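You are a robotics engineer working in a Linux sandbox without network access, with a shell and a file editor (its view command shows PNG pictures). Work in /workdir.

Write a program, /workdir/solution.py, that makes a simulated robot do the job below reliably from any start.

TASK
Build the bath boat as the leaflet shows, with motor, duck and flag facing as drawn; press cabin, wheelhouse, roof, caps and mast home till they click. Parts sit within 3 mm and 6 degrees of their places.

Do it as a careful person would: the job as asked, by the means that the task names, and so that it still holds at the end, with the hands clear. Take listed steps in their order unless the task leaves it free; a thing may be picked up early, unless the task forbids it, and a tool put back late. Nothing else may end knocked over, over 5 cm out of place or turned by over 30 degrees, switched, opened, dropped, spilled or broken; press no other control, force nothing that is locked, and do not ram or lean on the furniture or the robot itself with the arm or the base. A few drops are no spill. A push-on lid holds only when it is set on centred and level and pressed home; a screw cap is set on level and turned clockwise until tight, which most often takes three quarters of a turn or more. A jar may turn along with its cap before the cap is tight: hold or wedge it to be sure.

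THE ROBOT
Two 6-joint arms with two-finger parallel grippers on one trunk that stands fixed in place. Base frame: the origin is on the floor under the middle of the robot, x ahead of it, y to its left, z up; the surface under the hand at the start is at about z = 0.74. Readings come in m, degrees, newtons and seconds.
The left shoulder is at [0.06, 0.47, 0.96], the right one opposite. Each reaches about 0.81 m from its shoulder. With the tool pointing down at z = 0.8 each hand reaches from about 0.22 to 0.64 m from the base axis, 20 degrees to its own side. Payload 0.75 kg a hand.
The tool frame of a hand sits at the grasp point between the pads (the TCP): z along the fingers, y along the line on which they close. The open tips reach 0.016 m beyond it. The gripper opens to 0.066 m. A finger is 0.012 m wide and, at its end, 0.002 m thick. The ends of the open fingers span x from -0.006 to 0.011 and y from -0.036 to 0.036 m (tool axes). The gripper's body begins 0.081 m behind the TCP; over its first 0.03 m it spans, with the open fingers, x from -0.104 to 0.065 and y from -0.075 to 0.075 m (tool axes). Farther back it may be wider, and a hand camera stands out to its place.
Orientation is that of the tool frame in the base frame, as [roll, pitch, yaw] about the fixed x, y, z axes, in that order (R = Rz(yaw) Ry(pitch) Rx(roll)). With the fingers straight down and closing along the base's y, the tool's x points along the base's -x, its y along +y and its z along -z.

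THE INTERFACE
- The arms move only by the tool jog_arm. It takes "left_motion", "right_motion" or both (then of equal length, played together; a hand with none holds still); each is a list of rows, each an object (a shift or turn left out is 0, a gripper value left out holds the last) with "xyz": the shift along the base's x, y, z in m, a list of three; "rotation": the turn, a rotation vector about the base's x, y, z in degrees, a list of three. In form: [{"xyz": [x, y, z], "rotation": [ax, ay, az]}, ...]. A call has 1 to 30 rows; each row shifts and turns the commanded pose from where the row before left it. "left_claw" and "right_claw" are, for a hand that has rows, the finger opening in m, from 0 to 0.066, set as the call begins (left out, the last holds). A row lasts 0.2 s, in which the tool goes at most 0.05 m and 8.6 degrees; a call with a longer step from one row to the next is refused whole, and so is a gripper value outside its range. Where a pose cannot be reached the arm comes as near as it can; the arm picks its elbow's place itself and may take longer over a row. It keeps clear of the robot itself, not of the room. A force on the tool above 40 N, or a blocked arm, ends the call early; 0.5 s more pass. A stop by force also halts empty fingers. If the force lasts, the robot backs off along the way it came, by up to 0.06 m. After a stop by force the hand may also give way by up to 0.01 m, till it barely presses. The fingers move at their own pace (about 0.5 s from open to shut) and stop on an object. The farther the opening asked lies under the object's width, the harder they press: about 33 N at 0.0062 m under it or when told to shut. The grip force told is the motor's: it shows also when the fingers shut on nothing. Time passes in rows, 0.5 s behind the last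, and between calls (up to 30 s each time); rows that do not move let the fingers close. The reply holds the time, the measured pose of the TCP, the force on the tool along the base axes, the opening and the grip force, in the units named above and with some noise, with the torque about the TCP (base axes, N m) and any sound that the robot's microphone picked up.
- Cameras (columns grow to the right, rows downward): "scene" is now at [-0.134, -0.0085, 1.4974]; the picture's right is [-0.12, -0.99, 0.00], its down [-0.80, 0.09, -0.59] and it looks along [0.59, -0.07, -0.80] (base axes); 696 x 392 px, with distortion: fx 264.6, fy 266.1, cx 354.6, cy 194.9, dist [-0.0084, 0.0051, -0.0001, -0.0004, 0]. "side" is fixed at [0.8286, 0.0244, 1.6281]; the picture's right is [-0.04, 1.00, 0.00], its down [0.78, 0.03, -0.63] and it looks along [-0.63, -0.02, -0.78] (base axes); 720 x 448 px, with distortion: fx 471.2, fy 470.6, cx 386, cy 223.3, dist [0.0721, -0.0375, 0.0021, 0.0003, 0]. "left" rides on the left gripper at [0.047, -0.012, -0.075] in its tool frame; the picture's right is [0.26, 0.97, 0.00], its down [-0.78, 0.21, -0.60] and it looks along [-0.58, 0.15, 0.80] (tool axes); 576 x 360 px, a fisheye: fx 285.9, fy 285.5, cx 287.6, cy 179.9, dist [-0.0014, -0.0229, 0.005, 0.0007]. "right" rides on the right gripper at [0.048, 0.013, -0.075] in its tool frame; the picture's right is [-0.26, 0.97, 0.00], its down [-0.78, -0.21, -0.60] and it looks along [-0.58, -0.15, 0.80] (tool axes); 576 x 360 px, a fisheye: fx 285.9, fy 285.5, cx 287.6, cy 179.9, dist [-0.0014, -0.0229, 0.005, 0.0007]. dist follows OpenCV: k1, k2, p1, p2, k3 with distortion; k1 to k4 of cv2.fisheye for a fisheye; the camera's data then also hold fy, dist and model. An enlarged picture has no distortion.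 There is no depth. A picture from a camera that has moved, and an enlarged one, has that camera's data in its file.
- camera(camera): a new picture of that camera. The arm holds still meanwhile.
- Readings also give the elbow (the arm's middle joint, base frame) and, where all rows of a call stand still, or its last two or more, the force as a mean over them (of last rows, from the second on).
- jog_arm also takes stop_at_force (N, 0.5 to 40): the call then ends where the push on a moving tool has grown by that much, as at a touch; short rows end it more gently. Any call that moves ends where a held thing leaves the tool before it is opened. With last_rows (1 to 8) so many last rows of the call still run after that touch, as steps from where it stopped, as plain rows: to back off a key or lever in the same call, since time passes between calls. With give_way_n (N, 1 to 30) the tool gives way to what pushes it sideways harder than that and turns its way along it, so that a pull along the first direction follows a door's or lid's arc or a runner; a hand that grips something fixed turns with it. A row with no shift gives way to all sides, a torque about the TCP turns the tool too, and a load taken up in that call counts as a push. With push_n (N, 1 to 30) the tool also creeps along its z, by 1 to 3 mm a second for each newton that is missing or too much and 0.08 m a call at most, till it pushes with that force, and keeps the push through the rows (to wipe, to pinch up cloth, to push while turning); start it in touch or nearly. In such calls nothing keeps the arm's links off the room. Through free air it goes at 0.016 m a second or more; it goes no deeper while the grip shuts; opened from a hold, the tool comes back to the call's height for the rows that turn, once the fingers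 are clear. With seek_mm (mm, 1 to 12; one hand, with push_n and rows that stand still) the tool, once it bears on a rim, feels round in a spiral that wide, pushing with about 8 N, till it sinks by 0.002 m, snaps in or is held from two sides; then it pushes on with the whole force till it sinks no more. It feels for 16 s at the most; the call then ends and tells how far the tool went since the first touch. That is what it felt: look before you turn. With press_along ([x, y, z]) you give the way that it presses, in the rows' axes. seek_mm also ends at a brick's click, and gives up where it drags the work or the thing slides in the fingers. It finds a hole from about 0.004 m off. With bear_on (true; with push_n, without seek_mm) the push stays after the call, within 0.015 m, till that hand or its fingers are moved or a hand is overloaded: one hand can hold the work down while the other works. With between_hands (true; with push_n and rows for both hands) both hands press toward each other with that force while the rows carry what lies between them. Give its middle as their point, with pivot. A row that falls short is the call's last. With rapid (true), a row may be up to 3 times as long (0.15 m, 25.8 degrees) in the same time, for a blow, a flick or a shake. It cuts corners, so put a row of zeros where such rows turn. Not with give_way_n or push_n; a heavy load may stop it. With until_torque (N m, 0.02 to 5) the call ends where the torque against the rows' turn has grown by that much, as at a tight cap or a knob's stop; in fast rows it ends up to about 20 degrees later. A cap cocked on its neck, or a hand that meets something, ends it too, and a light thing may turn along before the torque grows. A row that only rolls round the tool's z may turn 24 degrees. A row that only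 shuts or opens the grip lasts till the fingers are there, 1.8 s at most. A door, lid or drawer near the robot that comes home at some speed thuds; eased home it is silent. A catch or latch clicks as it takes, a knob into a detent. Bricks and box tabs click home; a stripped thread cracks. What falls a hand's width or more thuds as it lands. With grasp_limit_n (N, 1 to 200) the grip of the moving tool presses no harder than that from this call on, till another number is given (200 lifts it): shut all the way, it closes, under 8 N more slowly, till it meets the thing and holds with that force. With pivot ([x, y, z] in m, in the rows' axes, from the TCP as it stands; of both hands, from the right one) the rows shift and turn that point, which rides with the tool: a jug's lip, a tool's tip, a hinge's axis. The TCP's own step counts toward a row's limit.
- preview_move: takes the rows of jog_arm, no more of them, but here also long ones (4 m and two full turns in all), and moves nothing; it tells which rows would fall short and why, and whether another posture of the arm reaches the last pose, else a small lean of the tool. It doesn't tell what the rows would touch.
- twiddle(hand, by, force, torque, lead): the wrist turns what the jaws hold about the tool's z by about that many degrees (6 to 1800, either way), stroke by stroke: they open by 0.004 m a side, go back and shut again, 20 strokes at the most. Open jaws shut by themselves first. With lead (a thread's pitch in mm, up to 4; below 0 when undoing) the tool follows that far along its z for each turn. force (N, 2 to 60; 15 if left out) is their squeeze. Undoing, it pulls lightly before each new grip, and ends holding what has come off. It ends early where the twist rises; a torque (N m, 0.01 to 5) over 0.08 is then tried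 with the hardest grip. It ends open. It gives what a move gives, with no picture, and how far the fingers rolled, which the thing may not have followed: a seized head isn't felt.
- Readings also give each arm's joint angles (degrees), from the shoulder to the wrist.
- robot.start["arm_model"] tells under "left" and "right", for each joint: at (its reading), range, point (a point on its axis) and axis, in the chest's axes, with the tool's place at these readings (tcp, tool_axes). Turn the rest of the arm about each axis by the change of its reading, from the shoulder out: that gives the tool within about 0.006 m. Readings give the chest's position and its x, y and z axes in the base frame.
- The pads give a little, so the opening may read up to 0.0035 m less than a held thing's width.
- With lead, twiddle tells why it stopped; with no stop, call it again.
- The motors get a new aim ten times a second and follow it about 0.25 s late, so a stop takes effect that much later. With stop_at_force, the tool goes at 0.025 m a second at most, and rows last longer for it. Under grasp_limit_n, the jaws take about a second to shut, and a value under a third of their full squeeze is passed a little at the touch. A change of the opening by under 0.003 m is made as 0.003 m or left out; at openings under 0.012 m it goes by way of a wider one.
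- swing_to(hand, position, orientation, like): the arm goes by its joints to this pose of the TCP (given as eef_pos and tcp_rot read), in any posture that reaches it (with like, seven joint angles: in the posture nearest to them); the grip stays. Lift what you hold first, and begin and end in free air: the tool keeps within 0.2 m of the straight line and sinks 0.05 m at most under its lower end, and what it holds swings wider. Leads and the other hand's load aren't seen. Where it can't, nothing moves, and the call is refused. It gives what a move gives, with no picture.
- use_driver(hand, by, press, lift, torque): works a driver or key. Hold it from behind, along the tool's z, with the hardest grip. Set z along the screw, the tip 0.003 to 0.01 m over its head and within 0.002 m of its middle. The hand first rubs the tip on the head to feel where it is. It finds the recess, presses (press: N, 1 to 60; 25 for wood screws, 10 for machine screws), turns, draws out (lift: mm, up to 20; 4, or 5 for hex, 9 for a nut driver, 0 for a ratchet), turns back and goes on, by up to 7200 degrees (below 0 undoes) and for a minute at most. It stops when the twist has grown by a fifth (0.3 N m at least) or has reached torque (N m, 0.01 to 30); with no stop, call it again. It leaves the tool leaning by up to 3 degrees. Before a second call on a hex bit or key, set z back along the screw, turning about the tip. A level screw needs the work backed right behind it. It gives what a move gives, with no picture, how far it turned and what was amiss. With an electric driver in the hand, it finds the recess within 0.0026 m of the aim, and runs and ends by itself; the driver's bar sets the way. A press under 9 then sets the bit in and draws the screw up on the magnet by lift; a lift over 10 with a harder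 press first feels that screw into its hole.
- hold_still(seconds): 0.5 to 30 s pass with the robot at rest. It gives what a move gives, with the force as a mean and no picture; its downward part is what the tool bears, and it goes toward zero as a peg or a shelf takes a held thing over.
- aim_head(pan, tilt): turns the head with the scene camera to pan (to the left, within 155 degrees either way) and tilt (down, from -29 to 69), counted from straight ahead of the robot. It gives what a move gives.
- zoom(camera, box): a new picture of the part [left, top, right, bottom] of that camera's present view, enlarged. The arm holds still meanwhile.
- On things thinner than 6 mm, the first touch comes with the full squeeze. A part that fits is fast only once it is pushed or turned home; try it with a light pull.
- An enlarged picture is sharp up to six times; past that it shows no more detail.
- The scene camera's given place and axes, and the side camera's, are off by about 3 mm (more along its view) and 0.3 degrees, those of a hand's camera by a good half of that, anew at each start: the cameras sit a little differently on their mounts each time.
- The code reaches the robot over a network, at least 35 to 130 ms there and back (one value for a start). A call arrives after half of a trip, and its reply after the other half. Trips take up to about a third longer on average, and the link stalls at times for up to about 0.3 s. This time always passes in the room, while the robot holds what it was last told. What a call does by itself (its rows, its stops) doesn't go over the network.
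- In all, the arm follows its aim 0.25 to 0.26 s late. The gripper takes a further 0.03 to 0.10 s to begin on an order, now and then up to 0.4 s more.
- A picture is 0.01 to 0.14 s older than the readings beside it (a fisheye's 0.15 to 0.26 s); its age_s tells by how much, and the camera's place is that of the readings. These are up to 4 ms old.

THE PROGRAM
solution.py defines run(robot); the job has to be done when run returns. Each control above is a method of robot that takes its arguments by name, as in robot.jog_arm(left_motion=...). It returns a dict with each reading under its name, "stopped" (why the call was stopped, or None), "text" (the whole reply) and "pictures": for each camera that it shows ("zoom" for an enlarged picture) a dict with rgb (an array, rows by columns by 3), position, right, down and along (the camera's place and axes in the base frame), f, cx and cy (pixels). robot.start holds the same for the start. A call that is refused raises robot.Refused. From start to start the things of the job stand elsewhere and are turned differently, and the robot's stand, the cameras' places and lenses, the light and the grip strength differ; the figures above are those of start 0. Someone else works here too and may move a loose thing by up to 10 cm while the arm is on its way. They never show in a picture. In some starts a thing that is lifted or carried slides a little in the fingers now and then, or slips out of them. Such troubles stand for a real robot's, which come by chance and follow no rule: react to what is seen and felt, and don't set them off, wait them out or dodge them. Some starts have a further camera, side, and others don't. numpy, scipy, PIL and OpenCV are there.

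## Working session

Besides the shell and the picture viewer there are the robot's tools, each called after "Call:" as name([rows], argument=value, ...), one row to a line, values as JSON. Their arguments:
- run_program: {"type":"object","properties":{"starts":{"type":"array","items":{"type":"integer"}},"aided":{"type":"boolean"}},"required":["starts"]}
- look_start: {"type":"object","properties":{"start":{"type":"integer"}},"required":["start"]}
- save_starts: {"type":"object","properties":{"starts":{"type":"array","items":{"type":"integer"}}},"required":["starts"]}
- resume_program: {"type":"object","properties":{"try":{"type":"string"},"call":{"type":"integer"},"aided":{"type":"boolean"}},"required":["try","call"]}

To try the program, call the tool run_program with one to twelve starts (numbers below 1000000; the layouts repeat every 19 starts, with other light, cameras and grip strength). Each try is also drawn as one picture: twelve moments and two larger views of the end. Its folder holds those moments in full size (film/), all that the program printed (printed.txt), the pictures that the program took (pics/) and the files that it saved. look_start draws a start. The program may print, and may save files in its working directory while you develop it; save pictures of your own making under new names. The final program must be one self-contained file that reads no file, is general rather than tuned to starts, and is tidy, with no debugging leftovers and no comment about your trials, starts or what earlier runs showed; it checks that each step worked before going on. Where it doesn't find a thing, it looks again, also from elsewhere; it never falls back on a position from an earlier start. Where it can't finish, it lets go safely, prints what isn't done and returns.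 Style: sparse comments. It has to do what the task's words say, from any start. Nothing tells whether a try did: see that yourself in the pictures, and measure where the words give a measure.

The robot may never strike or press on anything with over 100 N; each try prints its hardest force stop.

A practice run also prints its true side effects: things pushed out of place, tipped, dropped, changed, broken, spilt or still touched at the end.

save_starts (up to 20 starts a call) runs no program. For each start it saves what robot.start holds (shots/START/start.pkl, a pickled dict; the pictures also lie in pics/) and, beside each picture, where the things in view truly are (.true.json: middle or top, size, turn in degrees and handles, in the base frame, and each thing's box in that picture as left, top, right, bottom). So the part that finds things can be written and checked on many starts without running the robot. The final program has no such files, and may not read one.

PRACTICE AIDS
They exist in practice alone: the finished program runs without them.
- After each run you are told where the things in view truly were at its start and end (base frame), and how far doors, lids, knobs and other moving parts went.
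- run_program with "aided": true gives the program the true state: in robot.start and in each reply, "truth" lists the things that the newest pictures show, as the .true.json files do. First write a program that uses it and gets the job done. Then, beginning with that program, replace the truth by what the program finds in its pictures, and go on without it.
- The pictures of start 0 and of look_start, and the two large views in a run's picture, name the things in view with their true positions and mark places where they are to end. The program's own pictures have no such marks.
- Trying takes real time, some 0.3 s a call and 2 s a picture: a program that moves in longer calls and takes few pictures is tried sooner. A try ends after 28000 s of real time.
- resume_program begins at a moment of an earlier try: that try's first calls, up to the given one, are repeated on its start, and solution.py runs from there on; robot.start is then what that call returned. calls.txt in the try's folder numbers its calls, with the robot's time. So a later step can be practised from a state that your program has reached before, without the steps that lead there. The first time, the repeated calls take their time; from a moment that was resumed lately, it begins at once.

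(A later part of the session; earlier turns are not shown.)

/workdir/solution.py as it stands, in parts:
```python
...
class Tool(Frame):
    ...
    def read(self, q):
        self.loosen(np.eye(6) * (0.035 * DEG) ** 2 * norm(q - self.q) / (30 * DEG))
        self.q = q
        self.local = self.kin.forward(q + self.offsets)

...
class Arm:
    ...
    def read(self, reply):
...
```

```bash
cd /workdir; grep -n "press\|TEXT\|TROUBLE\|PUT\|STEP\|RELEASE\|PLAN" runs/049_start123/log.txt | cut -c1-220
```

```text
1:[485] STEP 6 wheelhouse call 485
3:[485] PLAN wheelhouse left final False cost 9.0 lean 0->0 w34 goal [0.29, 0.221, 0.765]  t 844.1
66:[513]   RELEASE at 1.1
79:[518] PLAN wheelhouse left final True cost 6.3 lean 60->30 w34 goal [0.318, -0.025, 0.805]  t 0
113:[535] PUT wheelhouse
168:[552]   press 10 [1.5, -10.7, 13.2] h 0.5 ([0.5, -0.8, 0.5], [-0.2, 0.6, -0.2]) w32.8 
169:[553]   press 16 [-2.4, 7.7, 12.7] h 0.5 ([0.4, -0.9, 0.5], [-0.2, 0.7, -0.2]) w32.8 
170:[554]    TEXT None ['heard: snap']
171:[554]   press 21 [1.7, -3.5, 20.3] h -0.8 ([0.2, -0.5, -0.8], [-0.4, 0.7, 0.1]) w32.8 CLICK
172:[555]   press 3 [-2.5, 8.5, 3.6] h -0.5 ([0.1, -0.3, -0.5], [-0.4, 0.7, -0.1]) w32.8 CLICK
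174:[555]   RELEASE at -0.5
188:[560] PUT done, snapped True
190:[560] STEP 7 roof call 560
192:[560] PLAN roof right final True cost 2.3 lean 10->10 w40 goal [0.318, -0.024, 0.841]  t 0
229:[577] PUT roof
299:[594]   press 10 [8.7, 14.9, 8.4] h 0.5 ([-0.6, -0.1, 0.5], [-1.7, 0.4, -0.1]) w38.9 
300:[595]   press 16 [3.8, 5.9, 11.9] h 0.4 ([-0.9, -0.6, 0.4], [-1.6, 0.2, 0.0]) w38.9 
301:[596]    TEXT None ['heard: snap, pop']
302:[596]   press 21 [7.8, 11.4, 21.3] h -1.0 ([-1.4, -0.8, -1.0], [-1.6, 0.1, 0.0]) w38.9 
303:[597]    TEXT None ['heard: snap']
304:[597]   press 26 [5.3, 8.3, 27.1] h -1.3 ([-1.2, -1.0, -1.3], [-1.7, 0.0, -0.1]) w38.9 CLICK
305:[598]   press 3 [-6.7, -11.8, -0.8] h 1.4 ([-0.8, -1.0, 1.4], [-1.4, -0.0, 0.1]) w38.9 CLICK
331:[601]   RELEASE at 0.6
348:[606] PUT done, snapped True
```

```bash
cd /workdir; rm -rf src_v13; cp -r src src_v13; cat src/*.py > solution.py; cp solution.py sol_050.py
cat > tidy.py <<'E'
import ast,builtins,collections,re
src=open('solution.py').read(); tree=ast.parse(src)
print('lines',src.count('\n'),'longest',max(map(len,src.split('\n'))))
words=collections.Counter(re.findall(r'[A-Za-z_]\w*',src))
defs=[n.name for n in ast.walk(tree) if isinstance(n,(ast.FunctionDef,ast.ClassDef))]
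tops=[t.id for n in tree.body if isinstance(n,ast.Assign) for x in n.targets for t in ast.walk(x) if isinstance(t,ast.Name)]
imps=[(a.asname or a.name) for n in tree.body if isinstance(n,(ast.Import,ast.ImportFrom)) for a in n.names]
print('unused',[d for d in defs+tops+imps if words[d]<2 and d!='run' and not d.startswith('__')])
bound=set(defs+imps+dir(builtins))|{n.id for n in ast.walk(tree) if isinstance(n,ast.Name) and not isinstance(n.ctx,ast.Load)}|{a.arg for a in ast.walk(tree) if isinstance(a,ast.arg)}|{n.name for n in ast.walk(tree) if isinstance(n,ast.ExceptHandler)}
print('undefined',{n.id for n in ast.walk(tree) if isinstance(n,ast.Name)}-bound)
print('io',re.findall(r'open\(|pickle|truth|print\(',src))
print([l.strip() for l in src.split('\n') if '#' in l])
E
python3 tidy.py; for d in runs/048_* runs/042_* runs/049_*; do echo $d $(ls -tr --time-style=+%H:%M -l $d $d/pics 2>/dev/null | awk 'NF>6{print $6}' | sed -n '1p;$p' | tr '\n' ' ') $(tail -1 $d/printed.txt | cut -c1-60); done
```

```text
lines 2727 longest 130
unused []
undefined set()
io ['print(']
['# ---------------------------------------------------------------- shapes (drawn in mm)', '# ---------------------------------------------------------------- colours', '# Red, green, blue in plain light; log gloss; spread of brightness; share in deep shade.', '# ---------------------------------------------------------------- the kit', "# A finger's sections: z, then from and to along the tool's x, and outward from its pad.", '# ---------------------------------------------------------------- seeing', '# ---------------------------------------------------------------- finding things', "# ---------------------------------------------------------------- the arms' geometry", '# ----------------------------------------------------------------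 what is believed to be where', '# ---------------------------------------------------------------- planning', '# ---------------------------------------------------------------- moving an arm', '# ---------------------------------------------------------------- keeping track of the things', '# ---------------------------------------------------------------- building']
runs/048_start115 00:00 23:31 done 14 calls 879 looks 141 real 1824s cpu 117s
runs/048_start116 00:00 23:28 done 14 calls 767 looks 125 real 1627s cpu 82s
runs/048_start117 00:00 23:30 done 14 calls 847 looks 137 real 1764s cpu 81s
runs/048_start118 00:00 23:27 done 14 calls 787 looks 131 real 1581s cpu 80s
runs/048_start119 00:00 23:32 done 14 calls 909 looks 140 real 1859s cpu 97s
runs/048_start120 00:00 23:29 done 14 calls 785 looks 128 real 1652s cpu 81s
runs/048_start121 00:00 23:30 done 14 calls 849 looks 135 real 1770s cpu 80s
runs/048_start122 00:00 23:31 done 14 calls 885 looks 142 real 1752s cpu 85s
runs/048_start123 00:00 00:16 done 6 calls 2666 looks 497 real 4388s cpu 604s
runs/048_start124 00:00 23:30 done 15 calls 853 looks 136 real 1747s cpu 99s
runs/048_start125 00:00 23:31 done 14 calls 868 looks 134 real 1768s cpu 104s
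runs/048_start128 00:00 23:29 done 14 calls 807 looks 130 real 1656s cpu 98s
runs/042_start103 00:00 21:07
runs/042_start104 00:00 21:11
runs/042_start105 00:00 21:10
runs/042_start106 00:00 21:05
runs/042_start107 00:00 21:04
runs/042_start108 00:00 21:07
runs/042_start109 00:00 21:06 The boat is not finished: the mast is not in place (the boat
runs/042_start110 00:00 21:12
runs/042_start111 00:00 21:08
runs/042_start112 00:00 21:09
runs/042_start113 00:00 21:09
runs/042_start114 00:00 21:09
runs/049_start123 00:00 00:40 done 2 calls 609 looks 98 real 189s cpu 10s
```

Call:
run_program(starts=[126,127,129,130,131,132,133,134,135,136,137,138])

```text
start 126: the program ran to its end; ended at 1290 s after 753 calls; force stops 0; side effects: none; picture: runs/050_start126/film.png
truly, at the start (base frame, m): toy boat hull middle [0.466, 0.024, 0.763], turned 101.0 degrees; ballast weight middle [0.321, 0.279, 0.763], turned -6.0 degrees; clockwork motor middle [0.462, 0.199, 0.76], turned 90.0 degrees; paddle wheel middle [0.443, 0.409, 0.775], turned -91.0 degrees; upper deck middle [0.272, 0.386, 0.759], turned -91.0 degrees; duck captain middle [0.282, 0.286, 0.761], turned -121.0 degrees; boat funnel middle [0.5, -0.295, 0.766], turned -31.0 degrees; boat funnel middle [0.413, -0.358, 0.766], turned -86.0 degrees; toy life ring middle [0.284, -0.301, 0.753], turned -92.0 degrees; boat cabin middle [0.362, 0.384, 0.787], turned -91.0 degrees; wheelhouse middle [0.305, 0.203, 0.762], turned -102.0 degrees; wheelhouse roof middle [0.362, -0.283, 0.755], turned -70.0 degrees; funnel cap middle [0.282, -0.217, 0.754], turned -72.0 degrees; funnel cap middle [0.346, -0.404, 0.754], turned 175.0 degrees; flag mast middle [0.471, -0.165, 0.751], turned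 -146.0 degrees; boat parts board middle [0.366, 0.339, 0.747], turned -91.0 degrees
truly, at the end (base frame, m): toy boat hull middle [0.289, -0.003, 0.763], turned -73.0 degrees; ballast weight middle [0.295, -0.02, 0.769], turned -93.0 degrees; clockwork motor middle [0.281, 0.025, 0.77], turned -73.0 degrees; paddle wheel middle [0.257, 0.104, 0.774], turned -73.0 degrees; upper deck middle [0.287, 0.004, 0.807], turned -72.0 degrees; duck captain middle [0.298, -0.029, 0.824], turned -71.0 degrees; boat funnel middle [0.275, 0.042, 0.822], turned -122.0 degrees; boat funnel middle [0.284, 0.013, 0.822], turned -66.0 degrees; toy life ring middle [0.315, -0.09, 0.775], turned 3.0 degrees; boat cabin middle [0.287, 0.004, 0.81], turned -73.0 degrees; wheelhouse middle [0.297, -0.028, 0.825], turned -73.0 degrees; wheelhouse roof middle [0.297, -0.028, 0.848], turned -162.0 degrees; funnel cap middle [0.275, 0.042, 0.847], turned -159.0 degrees; funnel cap middle [0.284, 0.014, 0.847], turned -126.0 degrees; flag mast middle [0.312, -0.081, 0.816], turned -73.0 degrees; boat parts board middle [0.366, 0.339, 0.747], turned -91.0 degrees

start 127: the program ran to its end; ended at 1373 s after 833 calls; force stops 0; side effects: none; picture: runs/050_start127/film.png
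truly, at the start (base frame, m): toy boat hull middle [0.34, -0.08, 0.763], turned -104.0 degrees; ballast weight middle [0.347, 0.135, 0.763], turned 150.0 degrees; clockwork motor middle [0.428, 0.073, 0.752], turned -48.0 degrees; paddle wheel middle [0.394, 0.3, 0.775], turned -91.0 degrees; upper deck middle [0.224, 0.277, 0.759], turned -91.0 degrees; duck captain middle [0.435, 0.151, 0.761], turned -36.0 degrees; boat funnel middle [0.444, -0.391, 0.766], turned -75.0 degrees; boat funnel middle [0.231, -0.484, 0.766], turned 9.0 degrees; toy life ring middle [0.373, -0.413, 0.753], turned 36.0 degrees; boat cabin middle [0.314, 0.275, 0.787], turned -91.0 degrees; wheelhouse middle [0.411, 0.206, 0.765], turned 41.0 degrees; wheelhouse roof middle [0.329, -0.279, 0.755], turned 129.0 degrees; funnel cap middle [0.32, -0.346, 0.754], turned -96.0 degrees; funnel cap middle [0.32, -0.47, 0.754], turned 104.0 degrees; flag mast middle [0.43, -0.321, 0.752], turned 110.0 degrees; boat parts board middle [0.318, 0.23, 0.747], turned -91.0 degrees
truly, at the end (base frame, m): toy boat hull middle [0.285, -0.027, 0.763], turned -91.0 degrees; ballast weight middle [0.284, -0.046, 0.769], turned 1.0 degrees; clockwork motor middle [0.286, 0.002, 0.77], turned -91.0 degrees; paddle wheel middle [0.286, 0.084, 0.774], turned -91.0 degrees; upper deck middle [0.284, -0.019, 0.807], turned -91.0 degrees; duck captain middle [0.284, -0.054, 0.824], turned -91.0 degrees; boat funnel middle [0.286, 0.021, 0.822], turned -38.0 degrees; boat funnel middle [0.285, -0.009, 0.822], turned 115.0 degrees; toy life ring middle [0.283, -0.117, 0.775], turned 135.0 degrees; boat cabin middle [0.285, -0.02, 0.81], turned -91.0 degrees; wheelhouse middle [0.284, -0.053, 0.825],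 turned 89.0 degrees; wheelhouse roof middle [0.284, -0.053, 0.848], turned 179.0 degrees; funnel cap middle [0.285, 0.02, 0.847], turned -98.0 degrees; funnel cap middle [0.285, -0.01, 0.847], turned -164.0 degrees; flag mast middle [0.283, -0.108, 0.816], turned -91.0 degrees; boat trim board middle [0.321, -0.39, 0.752], turned -93.0 degrees

start 129: the program ran to its end; ended at 1638 s after 957 calls; force stops 0; side effects: none; picture: runs/050_start129/film.png
truly, at the start (base frame, m): toy boat hull middle [0.339, 0.02, 0.763], turned 159.0 degrees; ballast weight middle [0.377, 0.249, 0.763], turned -20.0 degrees; clockwork motor middle [0.482, 0.231, 0.752], turned -137.0 degrees; paddle wheel middle [0.402, 0.439, 0.775], turned -93.0 degrees; upper deck middle [0.231, 0.423, 0.759], turned -93.0 degrees; duck captain middle [0.477, 0.335, 0.749], turned -57.0 degrees; boat funnel middle [0.491, -0.22, 0.751], turned 105.0 degrees; boat funnel middle [0.353, -0.13, 0.766], turned 127.0 degrees; toy life ring middle [0.39, -0.204, 0.753], turned 127.0 degrees; boat cabin middle [0.321, 0.418, 0.787], turned -93.0 degrees; wheelhouse middle [0.269, 0.259, 0.765], turned -156.0 degrees; wheelhouse roof middle [0.265, -0.326, 0.755], turned 93.0 degrees; funnel cap middle [0.341, -0.359, 0.751], turned 66.0 degrees; funnel cap middle [0.308, -0.176, 0.754], turned -70.0 degrees; flag mast middle [0.237, -0.158, 0.754], turned -2.0 degrees; boat trim board middle [0.324, -0.227, 0.752], turned -82.0 degrees
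truly, at the end (base frame, m): toy boat hull middle [0.334, 0.011, 0.763], turned -30.0 degrees; ballast weight middle [0.351, 0.002, 0.769], turned 74.0 degrees; clockwork motor middle [0.309, 0.026, 0.77], turned -30.0 degrees; paddle wheel middle [0.239, 0.068, 0.774], turned 150.0 degrees; upper deck middle [0.328, 0.014, 0.807], turned -31.0 degrees; duck captain middle [0.358, -0.004, 0.824], turned -34.0 degrees; boat funnel middle [0.319, 0.02, 0.822], turned 21.0 degrees; boat funnel middle [0.293, 0.035, 0.822], turned 156.0 degrees; toy life ring middle [0.413, -0.034, 0.775], turned 165.0 degrees; boat cabin middle [0.328, 0.015, 0.81], turned -30.0 degrees; wheelhouse middle [0.357, -0.003, 0.825], turned -30.0 degrees; wheelhouse roof middle [0.357, -0.003, 0.848], turned 60.0 degrees; funnel cap middle [0.319, 0.02, 0.847], turned -49.0 degrees; funnel cap middle [0.293, 0.035, 0.847], turned 67.0 degrees; flag mast middle [0.404, -0.029, 0.816], turned -30.0 degrees; boat parts board middle [0.323, 0.373, 0.747], turned -93.0 degrees

start 130: the program ran to its end; ended at 1392 s after 802 calls; force stops 0; side effects: none; picture: runs/050_start130/film.png
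truly, at the start (base frame, m): toy boat hull middle [0.426, -0.117, 0.763], turned 74.0 degrees; ballast weight middle [0.385, 0.046, 0.763], turned 77.0 degrees; clockwork motor middle [0.283, 0.045, 0.764], turned -92.0 degrees; paddle wheel middle [0.417, 0.238, 0.775], turned 105.0 degrees; upper deck middle [0.296, 0.241, 0.759], turned 179.0 degrees; duck captain middle [0.296, 0.307, 0.753], turned -105.0 degrees; boat funnel middle [0.346, -0.486, 0.766], turned -122.0 degrees; boat funnel middle [0.228, -0.425, 0.766], turned -108.0 degrees; toy life ring middle [0.406, -0.46, 0.753], turned -42.0 degrees; boat cabin middle [0.31, 0.132, 0.776], turned -81.0 degrees; wheelhouse middle [0.414, 0.163, 0.765], turned 69.0 degrees; wheelhouse roof middle [0.283, -0.392, 0.755], turned -26.0 degrees; funnel cap middle [0.46, -0.513, 0.752], turned -81.0 degrees; funnel cap middle [0.316, -0.532, 0.754], turned 128.0 degrees; flag mast middle [0.392, -0.385, 0.754], turned -83.0 degrees; boat parts board middle [0.307, 0.163, 0.747], turned -91.0 degrees
truly, at the end (base frame, m): toy boat hull middle [0.312, -0.027, 0.763], turned 1.0 degrees; ballast weight middle [0.33, -0.027, 0.769], turned -145.0 degrees; clockwork motor middle [0.283, -0.028, 0.77], turned 1.0 degrees; paddle wheel middle [0.201, -0.03, 0.774], turned -179.0 degrees; upper deck middle [0.305, -0.027, 0.807], turned 3.0 degrees; duck captain middle [0.34, -0.025, 0.824], turned 3.0 degrees; boat funnel middle [0.295, -0.028, 0.822], turned 68.0 degrees; boat funnel middle [0.265, -0.028, 0.822], turned -109.0 degrees; toy life ring middle [0.403, -0.024, 0.775], turned 123.0 degrees; boat cabin middle [0.305, -0.027, 0.81], turned 1.0 degrees; wheelhouse middle [0.339, -0.025, 0.825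], turned 92.0 degrees; wheelhouse roof middle [0.339, -0.025, 0.848], turned 93.0 degrees; funnel cap middle [0.295, -0.028, 0.847], turned -47.0 degrees; funnel cap middle [0.265, -0.028, 0.847], turned -177.0 degrees; flag mast middle [0.393, -0.025, 0.816], turned 1.0 degrees; boat trim board middle [0.315, -0.445, 0.752], turned -86.0 degrees

start 131: the program ran to its end; ended at 1479 s after 836 calls; force stops 0; side effects: none; picture: runs/050_start131/film.png
truly, at the start (base frame, m): toy boat hull middle [0.457, 0.022, 0.763], turned 1.0 degrees; ballast weight middle [0.586, 0.272, 0.751], turned 90.0 degrees; clockwork motor middle [0.444, 0.255, 0.764], turned 144.0 degrees; paddle wheel middle [0.505, 0.395, 0.775], turned -90.0 degrees; upper deck middle [0.335, 0.37, 0.759], turned -90.0 degrees; duck captain middle [0.488, 0.444, 0.761], turned 163.0 degrees; boat funnel middle [0.54, -0.128, 0.751], turned -2.0 degrees; boat funnel middle [0.516, -0.448, 0.751], turned 174.0 degrees; toy life ring middle [0.392, -0.401, 0.753], turned 47.0 degrees; boat cabin middle [0.425, 0.369, 0.787], turned -90.0 degrees; wheelhouse middle [0.372, 0.251, 0.765], turned 65.0 degrees; wheelhouse roof middle [0.376, -0.182, 0.755], turned 58.0 degrees; funnel cap middle [0.375, -0.337, 0.754], turned -164.0 degrees; funnel cap middle [0.525, -0.209, 0.754], turned 128.0 degrees; flag mast middle [0.356, -0.276, 0.754], turned 27.0 degrees; boat parts board middle [0.43, 0.324, 0.747], turned -90.0 degrees
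truly, at the end (base frame, m): toy boat hull middle [0.339, -0.023, 0.763], turned -90.0 degrees; ballast weight middle [0.339, -0.042, 0.769], turned -41.0 degrees; clockwork motor middle [0.34, 0.006, 0.77], turned -90.0 degrees; paddle wheel middle [0.339, 0.089, 0.774], turned -90.0 degrees; upper deck middle [0.34, -0.015, 0.807], turned -89.0 degrees; duck captain middle [0.34, -0.051, 0.824], turned -90.0 degrees; boat funnel middle [0.339, 0.025, 0.822], turned -77.0 degrees; boat funnel middle [0.339, -0.006, 0.822], turned 137.0 degrees; toy life ring middle [0.339, -0.113, 0.775], turned 106.0 degrees; boat cabin middle [0.339, -0.015, 0.81], turned -90.0 degrees; wheelhouse middle [0.34, -0.049, 0.825], turned -180.0 degrees; wheelhouse roof middle [0.34, -0.049, 0.848], turned 90.0 degrees; funnel cap middle [0.339, -0.005, 0.847], turned -130.0 degrees; funnel cap middle [0.339, 0.025, 0.847], turned -23.0 degrees; flag mast middle [0.339, -0.103, 0.816], turned -90.0 degrees; boat parts board middle [0.43, 0.324, 0.747], turned -90.0 degrees

start 132: the program ran to its end; ended at 1538 s after 889 calls; force stops 0; side effects: none; picture: runs/050_start132/film.png
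truly, at the start (base frame, m): toy boat hull middle [0.426, -0.05, 0.763], turned -124.0 degrees; ballast weight middle [0.37, 0.183, 0.763], turned 87.0 degrees; clockwork motor middle [0.424, 0.293, 0.764], turned 22.0 degrees; paddle wheel middle [0.367, 0.39, 0.775], turned 13.0 degrees; upper deck middle [0.228, 0.367, 0.759], turned -97.0 degrees; duck captain middle [0.474, 0.336, 0.75], turned -85.0 degrees; boat funnel middle [0.316, -0.248, 0.766], turned -91.0 degrees; boat funnel middle [0.421, -0.45, 0.766], turned 8.0 degrees; toy life ring middle [0.269, -0.372, 0.753], turned 100.0 degrees; boat cabin middle [0.291, 0.227, 0.776], turned 21.0 degrees; wheelhouse middle [0.467, 0.138, 0.757], turned 122.0 degrees; wheelhouse roof middle [0.313, -0.464, 0.753], turned -168.0 degrees; funnel cap middle [0.351, -0.29, 0.754], turned 51.0 degrees; funnel cap middle [0.351, -0.36, 0.754], turned -56.0 degrees; flag mast middle [0.239, -0.224, 0.754], turned 25.0 degrees; boat parts board middle [0.317, 0.311, 0.747], turned -97.0 degrees
truly, at the end (base frame, m): toy boat hull middle [0.284, -0.025, 0.763], turned -86.0 degrees; ballast weight middle [0.285, -0.044, 0.769], turned -180.0 degrees; clockwork motor middle [0.282, 0.005, 0.77], turned -86.0 degrees; paddle wheel middle [0.277, 0.087, 0.774], turned -86.0 degrees; upper deck middle [0.283, -0.017, 0.807], turned -86.0 degrees; duck captain middle [0.285, -0.052, 0.824], turned -86.0 degrees; boat funnel middle [0.281, 0.022, 0.822], turned 4.0 degrees; boat funnel middle [0.282, -0.008, 0.822], turned 57.0 degrees; toy life ring middle [0.29, -0.116, 0.775], turned 178.0 degrees; boat cabin middle [0.283, -0.018, 0.81], turned -86.0 degrees; wheelhouse middle [0.285, -0.051, 0.825], turned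 93.0 degrees; wheelhouse roof middle [0.285, -0.051, 0.848], turned 2.0 degrees; funnel cap middle [0.28, 0.022, 0.847], turned -175.0 degrees; funnel cap middle [0.282, -0.008, 0.847], turned -14.0 degrees; flag mast middle [0.29, -0.106, 0.816], turned -86.0 degrees; boat trim board middle [0.319, -0.331, 0.752], turned -90.0 degrees

start 133: the program ran to its end; ended at 1641 s after 956 calls; force stops 0; side effects: none; picture: runs/050_start133/film.png
truly, at the start (base frame, m): toy boat hull middle [0.431, -0.016, 0.763], turned 97.0 degrees; ballast weight middle [0.375, 0.171, 0.763], turned -109.0 degrees; clockwork motor middle [0.302, 0.204, 0.764], turned -26.0 degrees; paddle wheel middle [0.444, 0.457, 0.772], turned 146.0 degrees; upper deck middle [0.228, 0.321, 0.759], turned -91.0 degrees; duck captain middle [0.43, 0.297, 0.761], turned 144.0 degrees; boat funnel middle [0.369, -0.294, 0.766], turned -28.0 degrees; boat funnel middle [0.406, -0.494, 0.751], turned 168.0 degrees; toy life ring middle [0.248, -0.459, 0.753], turned 162.0 degrees; boat cabin middle [0.311, 0.308, 0.776], turned -81.0 degrees; wheelhouse middle [0.428, 0.199, 0.765], turned -44.0 degrees; wheelhouse roof middle [0.273, -0.228, 0.755], turned 167.0 degrees; funnel cap middle [0.417, -0.201, 0.751], turned -83.0 degrees; funnel cap middle [0.464, -0.303, 0.754], turned 78.0 degrees; flag mast middle [0.361, -0.385, 0.754], turned 106.0 degrees; boat parts board middle [0.322, 0.274, 0.747], turned -91.0 degrees
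truly, at the end (base frame, m): toy boat hull middle [0.282, -0.014, 0.763], turned -92.0 degrees; ballast weight middle [0.282, -0.033, 0.769], turned 154.0 degrees; clockwork motor middle [0.283, 0.015, 0.77], turned -92.0 degrees; paddle wheel middle [0.285, 0.098, 0.774], turned 88.0 degrees; upper deck middle [0.283, -0.006, 0.807], turned -92.0 degrees; duck captain middle [0.282, -0.042, 0.824], turned -89.0 degrees; boat funnel middle [0.283, 0.033, 0.822], turned -12.0 degrees; boat funnel middle [0.283, 0.003, 0.822], turned -47.0 degrees; toy life ring middle [0.279, -0.104, 0.775], turned -91.0 degrees; boat cabin middle [0.282, -0.007, 0.81], turned -92.0 degrees; wheelhouse middle [0.282, -0.04, 0.825], turned 88.0 degrees; wheelhouse roof middle [0.282, -0.04, 0.848], turned -92.0 degrees; funnel cap middle [0.283, 0.033, 0.847], turned -26.0 degrees; funnel cap middle [0.282, 0.003, 0.847], turned 168.0 degrees; flag mast middle [0.279, -0.095, 0.816], turned -91.0 degrees; boat trim board middle [0.33, -0.335, 0.752], turned -90.0 degrees

start 134: the program ran to its end; ended at 2037 s after 1309 calls; force stops 0; side effects: none; picture: runs/050_start134/film.png
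truly, at the start (base frame, m): toy boat hull middle [0.501, -0.048, 0.763], turned 120.0 degrees; ballast weight middle [0.445, 0.139, 0.751], turned 173.0 degrees; clockwork motor middle [0.562, 0.182, 0.752], turned 64.0 degrees; paddle wheel middle [0.53, 0.287, 0.775], turned 56.0 degrees; upper deck middle [0.329, 0.348, 0.759], turned -97.0 degrees; duck captain middle [0.451, 0.22, 0.761], turned 68.0 degrees; boat funnel middle [0.423, -0.225, 0.766], turned -108.0 degrees; boat funnel middle [0.531, -0.359, 0.766], turned 65.0 degrees; toy life ring middle [0.357, -0.217, 0.75], turned -98.0 degrees; boat cabin middle [0.418, 0.338, 0.787], turned -97.0 degrees; wheelhouse middle [0.334, 0.179, 0.765], turned -86.0 degrees; wheelhouse roof middle [0.448, -0.451, 0.755], turned -137.0 degrees; funnel cap middle [0.508, -0.304, 0.754], turned 3.0 degrees; funnel cap middle [0.565, -0.416, 0.752], turned 109.0 degrees; flag mast middle [0.46, -0.339, 0.754], turned 117.0 degrees; boat trim board middle [0.418, -0.347, 0.752], turned -86.0 degrees
truly, at the end (base frame, m): toy boat hull middle [0.325, -0.022, 0.763], turned -90.0 degrees; ballast weight middle [0.324, -0.04, 0.769], turned 32.0 degrees; clockwork motor middle [0.325, 0.007, 0.77], turned -90.0 degrees; paddle wheel middle [0.324, 0.089, 0.774], turned -90.0 degrees; upper deck middle [0.325, -0.015, 0.807], turned -90.0 degrees; duck captain middle [0.324, -0.05, 0.824], turned -88.0 degrees; boat funnel middle [0.325, 0.025, 0.822], turned -57.0 degrees; boat funnel middle [0.325, -0.004, 0.822], turned 178.0 degrees; toy life ring middle [0.328, -0.103, 0.785], turned 115.0 degrees; boat cabin middle [0.325, -0.015, 0.81], turned -90.0 degrees; wheelhouse middle [0.325, -0.049, 0.825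], turned 90.0 degrees; wheelhouse roof middle [0.325, -0.049, 0.848], turned 178.0 degrees; funnel cap middle [0.325, 0.025, 0.847], turned -88.0 degrees; funnel cap middle [0.325, -0.005, 0.847], turned 173.0 degrees; flag mast middle [0.46, -0.34, 0.754], turned 117.0 degrees; boat trim board middle [0.418, -0.347, 0.752], turned -86.0 degrees
The boat is not finished: the life ring is not in place (the life ring is not in sight). Not fitted: life ring, mast.

start 135: the program ran to its end; ended at 1268 s after 767 calls; force stops 0; side effects: none; picture: runs/050_start135/film.png
truly, at the start (base frame, m): toy boat hull middle [0.435, -0.126, 0.763], turned 162.0 degrees; ballast weight middle [0.464, 0.109, 0.763], turned -50.0 degrees; clockwork motor middle [0.5, 0.354, 0.761], turned 138.0 degrees; paddle wheel middle [0.362, 0.223, 0.775], turned -175.0 degrees; upper deck middle [0.265, 0.265, 0.759], turned -87.0 degrees; duck captain middle [0.414, 0.236, 0.761], turned 103.0 degrees; boat funnel middle [0.47, -0.484, 0.766], turned 63.0 degrees; boat funnel middle [0.441, -0.347, 0.766], turned 78.0 degrees; toy life ring middle [0.313, -0.368, 0.753], turned -164.0 degrees; boat cabin middle [0.341, 0.354, 0.776], turned -93.0 degrees; wheelhouse middle [0.343, 0.134, 0.765], turned 25.0 degrees; wheelhouse roof middle [0.321, -0.305, 0.755], turned -72.0 degrees; funnel cap middle [0.341, -0.451, 0.754], turned -139.0 degrees; funnel cap middle [0.406, -0.401, 0.754], turned 112.0 degrees; flag mast middle [0.413, -0.484, 0.751], turned -24.0 degrees; boat trim board middle [0.364, -0.381, 0.752], turned -93.0 degrees
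truly, at the end (base frame, m): toy boat hull middle [0.282, -0.048, 0.763], turned -90.0 degrees; ballast weight middle [0.282, -0.066, 0.769], turned -147.0 degrees; clockwork motor middle [0.283, -0.018, 0.77], turned -90.0 degrees; paddle wheel middle [0.283, 0.064, 0.774], turned 91.0 degrees; upper deck middle [0.282, -0.04, 0.807], turned -90.0 degrees; duck captain middle [0.283, -0.075, 0.824], turned -90.0 degrees; boat funnel middle [0.283, -0.03, 0.822], turned -170.0 degrees; boat funnel middle [0.282, 0.0, 0.822], turned 172.0 degrees; toy life ring middle [0.283, -0.138, 0.775], turned -74.0 degrees; boat cabin middle [0.282, -0.04, 0.81], turned -90.0 degrees; wheelhouse middle [0.283, -0.074, 0.825], turned 90.0 degrees; wheelhouse roof middle [0.283, -0.074, 0.848], turned -90.0 degrees; funnel cap middle [0.282, -0.03, 0.847], turned -58.0 degrees; funnel cap middle [0.282, 0.0, 0.847], turned 61.0 degrees; flag mast middle [0.283, -0.129, 0.816], turned -90.0 degrees; boat trim board middle [0.364, -0.381, 0.752], turned -93.0 degrees

start 136: the program ran to its end; ended at 1432 s after 836 calls; force stops 0; side effects: none; picture: runs/050_start136/film.png
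truly, at the start (base frame, m): toy boat hull middle [0.471, 0.05, 0.763], turned -104.0 degrees; ballast weight middle [0.394, 0.329, 0.763], turned -93.0 degrees; clockwork motor middle [0.461, 0.479, 0.756], turned -90.0 degrees; paddle wheel middle [0.478, 0.307, 0.775], turned -129.0 degrees; upper deck middle [0.285, 0.37, 0.759], turned -90.0 degrees; duck captain middle [0.398, 0.267, 0.761], turned -80.0 degrees; boat funnel middle [0.397, -0.345, 0.766], turned -21.0 degrees; boat funnel middle [0.409, -0.151, 0.758], turned 2.0 degrees; toy life ring middle [0.365, -0.395, 0.753], turned -68.0 degrees; boat cabin middle [0.376, 0.443, 0.776], turned -89.0 degrees; wheelhouse middle [0.32, 0.195, 0.764], turned -90.0 degrees; wheelhouse roof middle [0.481, -0.214, 0.755], turned 126.0 degrees; funnel cap middle [0.321, -0.206, 0.754], turned -12.0 degrees; funnel cap middle [0.436, -0.417, 0.754], turned -89.0 degrees; flag mast middle [0.511, -0.33, 0.76], turned 103.0 degrees; boat parts board middle [0.38, 0.325, 0.747], turned -90.0 degrees
truly, at the end (base frame, m): toy boat hull middle [0.29, -0.019, 0.763], turned -88.0 degrees; ballast weight middle [0.291, -0.037, 0.769], turned 143.0 degrees; clockwork motor middle [0.29, 0.011, 0.77], turned -88.0 degrees; paddle wheel middle [0.289, 0.093, 0.774], turned 92.0 degrees; upper deck middle [0.29, -0.011, 0.807], turned -88.0 degrees; duck captain middle [0.291, -0.046, 0.824], turned -88.0 degrees; boat funnel middle [0.29, -0.002, 0.822], turned 71.0 degrees; boat funnel middle [0.289, 0.029, 0.822], turned -162.0 degrees; toy life ring middle [0.293, -0.109, 0.775], turned 17.0 degrees; boat cabin middle [0.29, -0.012, 0.81], turned -88.0 degrees; wheelhouse middle [0.291, -0.045, 0.825],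 turned 92.0 degrees; wheelhouse roof middle [0.291, -0.045, 0.848], turned 1.0 degrees; funnel cap middle [0.289, 0.028, 0.847], turned -119.0 degrees; funnel cap middle [0.29, -0.002, 0.847], turned -69.0 degrees; flag mast middle [0.293, -0.1, 0.816], turned -88.0 degrees; boat parts board middle [0.38, 0.325, 0.747], turned -90.0 degrees

start 137: the program ran to its end; ended at 1382 s after 821 calls; force stops 0; side effects: none; picture: runs/050_start137/film.png
truly, at the start (base frame, m): toy boat hull middle [0.423, -0.094, 0.763], turned -150.0 degrees; ballast weight middle [0.427, 0.162, 0.763], turned -115.0 degrees; clockwork motor middle [0.498, 0.199, 0.764], turned 126.0 degrees; paddle wheel middle [0.338, 0.185, 0.775], turned 180.0 degrees; upper deck middle [0.268, 0.293, 0.759], turned -87.0 degrees; duck captain middle [0.473, 0.154, 0.761], turned 3.0 degrees; boat funnel middle [0.323, -0.233, 0.751], turned -179.0 degrees; boat funnel middle [0.384, -0.275, 0.766], turned -170.0 degrees; toy life ring middle [0.369, -0.426, 0.753], turned 175.0 degrees; boat cabin middle [0.358, 0.297, 0.787], turned -87.0 degrees; wheelhouse middle [0.454, 0.268, 0.765], turned -18.0 degrees; wheelhouse roof middle [0.312, -0.501, 0.755], turned 32.0 degrees; funnel cap middle [0.5, -0.299, 0.754], turned -89.0 degrees; funnel cap middle [0.375, -0.488, 0.754], turned -50.0 degrees; flag mast middle [0.433, -0.256, 0.748], turned 53.0 degrees; boat trim board middle [0.38, -0.385, 0.752], turned -90.0 degrees
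truly, at the end (base frame, m): toy boat hull middle [0.286, -0.032, 0.763], turned -88.0 degrees; ballast weight middle [0.286, -0.05, 0.769], turned -85.0 degrees; clockwork motor middle [0.286, -0.002, 0.77], turned -88.0 degrees; paddle wheel middle [0.283, 0.079, 0.774], turned 91.0 degrees; upper deck middle [0.285, -0.025, 0.807], turned -89.0 degrees; duck captain middle [0.286, -0.06, 0.824], turned -88.0 degrees; boat funnel middle [0.286, -0.014, 0.822], turned 109.0 degrees; boat funnel middle [0.285, 0.016, 0.822], turned -34.0 degrees; toy life ring middle [0.289, -0.123, 0.775], turned -87.0 degrees; boat cabin middle [0.286, -0.024, 0.81], turned -88.0 degrees; wheelhouse middle [0.286, -0.059, 0.825], turned -180.0 degrees; wheelhouse roof middle [0.286, -0.059, 0.848], turned 91.0 degrees; funnel cap middle [0.285, 0.016, 0.847], turned 107.0 degrees; funnel cap middle [0.286, -0.014, 0.847], turned 10.0 degrees; flag mast middle [0.289, -0.113, 0.816], turned -89.0 degrees; boat trim board middle [0.38, -0.381, 0.752], turned -90.0 degrees

start 138: the program ran to its end; ended at 1520 s after 901 calls; force stops 0; side effects: none; picture: runs/050_start138/film.png
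truly, at the start (base frame, m): toy boat hull middle [0.452, 0.014, 0.763], turned -126.0 degrees; ballast weight middle [0.55, 0.243, 0.763], turned 125.0 degrees; clockwork motor middle [0.515, 0.162, 0.752], turned 169.0 degrees; paddle wheel middle [0.498, 0.391, 0.775], turned -87.0 degrees; upper deck middle [0.329, 0.358, 0.759], turned -87.0 degrees; duck captain middle [0.607, 0.184, 0.749], turned -69.0 degrees; boat funnel middle [0.407, -0.23, 0.766], turned -81.0 degrees; boat funnel middle [0.339, -0.392, 0.766], turned 166.0 degrees; toy life ring middle [0.405, -0.397, 0.753], turned -124.0 degrees; boat cabin middle [0.419, 0.362, 0.787], turned -87.0 degrees; wheelhouse middle [0.352, 0.259, 0.765], turned -21.0 degrees; wheelhouse roof middle [0.347, -0.332, 0.755], turned 116.0 degrees; funnel cap middle [0.524, -0.303, 0.754], turned -164.0 degrees; funnel cap middle [0.466, -0.397, 0.754], turned 42.0 degrees; flag mast middle [0.556, -0.426, 0.748], turned -67.0 degrees; boat parts board middle [0.426, 0.317, 0.747], turned -87.0 degrees
truly, at the end (base frame, m): toy boat hull middle [0.328, -0.013, 0.763], turned -88.0 degrees; ballast weight middle [0.329, -0.032, 0.769], turned 157.0 degrees; clockwork motor middle [0.327, 0.016, 0.77], turned -88.0 degrees; paddle wheel middle [0.325, 0.099, 0.774], turned -88.0 degrees; upper deck middle [0.328, -0.005, 0.807], turned -87.0 degrees; duck captain middle [0.33, -0.041, 0.824], turned -86.0 degrees; boat funnel middle [0.327, 0.035, 0.822], turned -85.0 degrees; boat funnel middle [0.328, 0.005, 0.822], turned -118.0 degrees; toy life ring middle [0.331, -0.104, 0.775], turned -42.0 degrees; boat cabin middle [0.328, -0.005, 0.81], turned -88.0 degrees; wheelhouse middle [0.33, -0.039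, 0.825], turned -178.0 degrees; wheelhouse roof middle [0.33, -0.039, 0.848], turned -88.0 degrees; funnel cap middle [0.327, 0.035, 0.847], turned 43.0 degrees; funnel cap middle [0.328, 0.005, 0.847], turned 163.0 degrees; flag mast middle [0.331, -0.094, 0.816], turned -88.0 degrees; boat parts board middle [0.426, 0.317, 0.747], turned -87.0 degrees
```

```bash
cd /workdir; cat chk.py; cat wh.py; head -2 e042.txt; cmp solution.py sol_050.py; for d in runs/050_*; do echo $d $(cat $d/printed.txt); done
```

```text
import numpy as np, sys
# name: (along, across, z) in the hull's frame, from the hull's middle; required heading fold
ORDER='hull ballast motor wheel deck duck funnel funnel ring cabin house roof cap cap mast'.split()
WANT=dict(ballast=([18.3],769,0),motor=([-30],770,360),wheel=([-112.4],774,180),deck=([-7.9],807,360),duck=([27.3],823.5,360),
 funnel=([-47.9,-17.9],822,0),ring=([90.5],775,0),cabin=([-7.9],809.6,360),house=([26.1],825,90),roof=([26.1],848,90),cap=([-47.9,-17.9],847,0),mast=([80.6],816,360))
for line in open(sys.argv[1]):
    s,*v=line.split(); v=np.array(v,float).reshape(15,4); h=v[0]; a=np.radians(h[3]); R=np.array([[np.cos(a),np.sin(a)],[-np.sin(a),np.cos(a)]])
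    rows=[]
    for n,p in list(zip(ORDER,v))[1:]:
        xs,z,fold=WANT[n]; q=R@(p[:2]-h[:2]); d=min(np.linalg.norm([q[0]-x,q[1],p[2]-z]) for x in xs)
        t=abs((p[3]-h[3]+fold/2)%fold-fold/2) if fold else 0
        rows.append((n,d,t,abs(p[2]-z)))
    w=max(rows,key=lambda r:r[1]); u=max(rows,key=lambda r:r[2])
    print(s,f'worst place {w[0]} {w[1]:.1f} mm | worst turn {u[0]} {u[2]:.0f} deg | worst height {max(r[3] for r in rows):.1f} mm')
import numpy as np,sys
for f in sys.argv[1:]:
  for line in open(f):
    s,*v=line.split(); v=np.array(v,float).reshape(15,4)
    # hull axis from the parts that sit without play
    P=v[[0,2,9,8,12,13],:2]
    a=np.radians(v[0,3]); ax=np.array([np.cos(a),np.sin(a)]); nx=np.array([-ax[1],ax[0]])
    u=(P-v[0,:2])@ax; w=(P-v[0,:2])@nx
    A=np.vstack([np.c_[np.ones(len(u)),u]/0.45,[0,1/np.radians(0.29)]]); b=np.r_[w/0.45,0]
    c=np.linalg.lstsq(A,b,rcond=None)[0]
    d=v[3,:2]-v[0,:2]
    print(f,s,'wheel across %.1f along %.1f'%(d@nx-c[0]-c[1]*(d@ax), d@ax+112.4),'hull yaw',v[0,3])
103 331 -6 763 -133 318 -20 769 118 352 15 770 -133 408 75 774 -133 336 0 807 -134 311 -26 824 -128 363 29 822 156 343 6 822 112 269 -72 775 138 336 -1 810 -133 312 -25 825 46 312 -25 848 136 343 6 847 -65 363 28 847 -50 276 -65 816 -132
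104 327 -25 763 -134 315 -39 769 -73 347 -4 770 -133 405 55 774 -134 332 -19 807 -134 308 -44 824 -133 359 9 822 -120 339 -13 822 28 264 -91 775 -88 332 -20 810 -134 309 -44 825 46 309 -44 848 45 360 9 847 28 339 -13 847 32 271 -84 816 -133
runs/050_start126
runs/050_start127
runs/050_start129
runs/050_start130
runs/050_start131
runs/050_start132
runs/050_start133
runs/050_start134 The boat is not finished: the life ring is not in place (the life ring is not in sight). Not fitted: life ring, mast.
runs/050_start135
runs/050_start136
runs/050_start137
runs/050_start138
```

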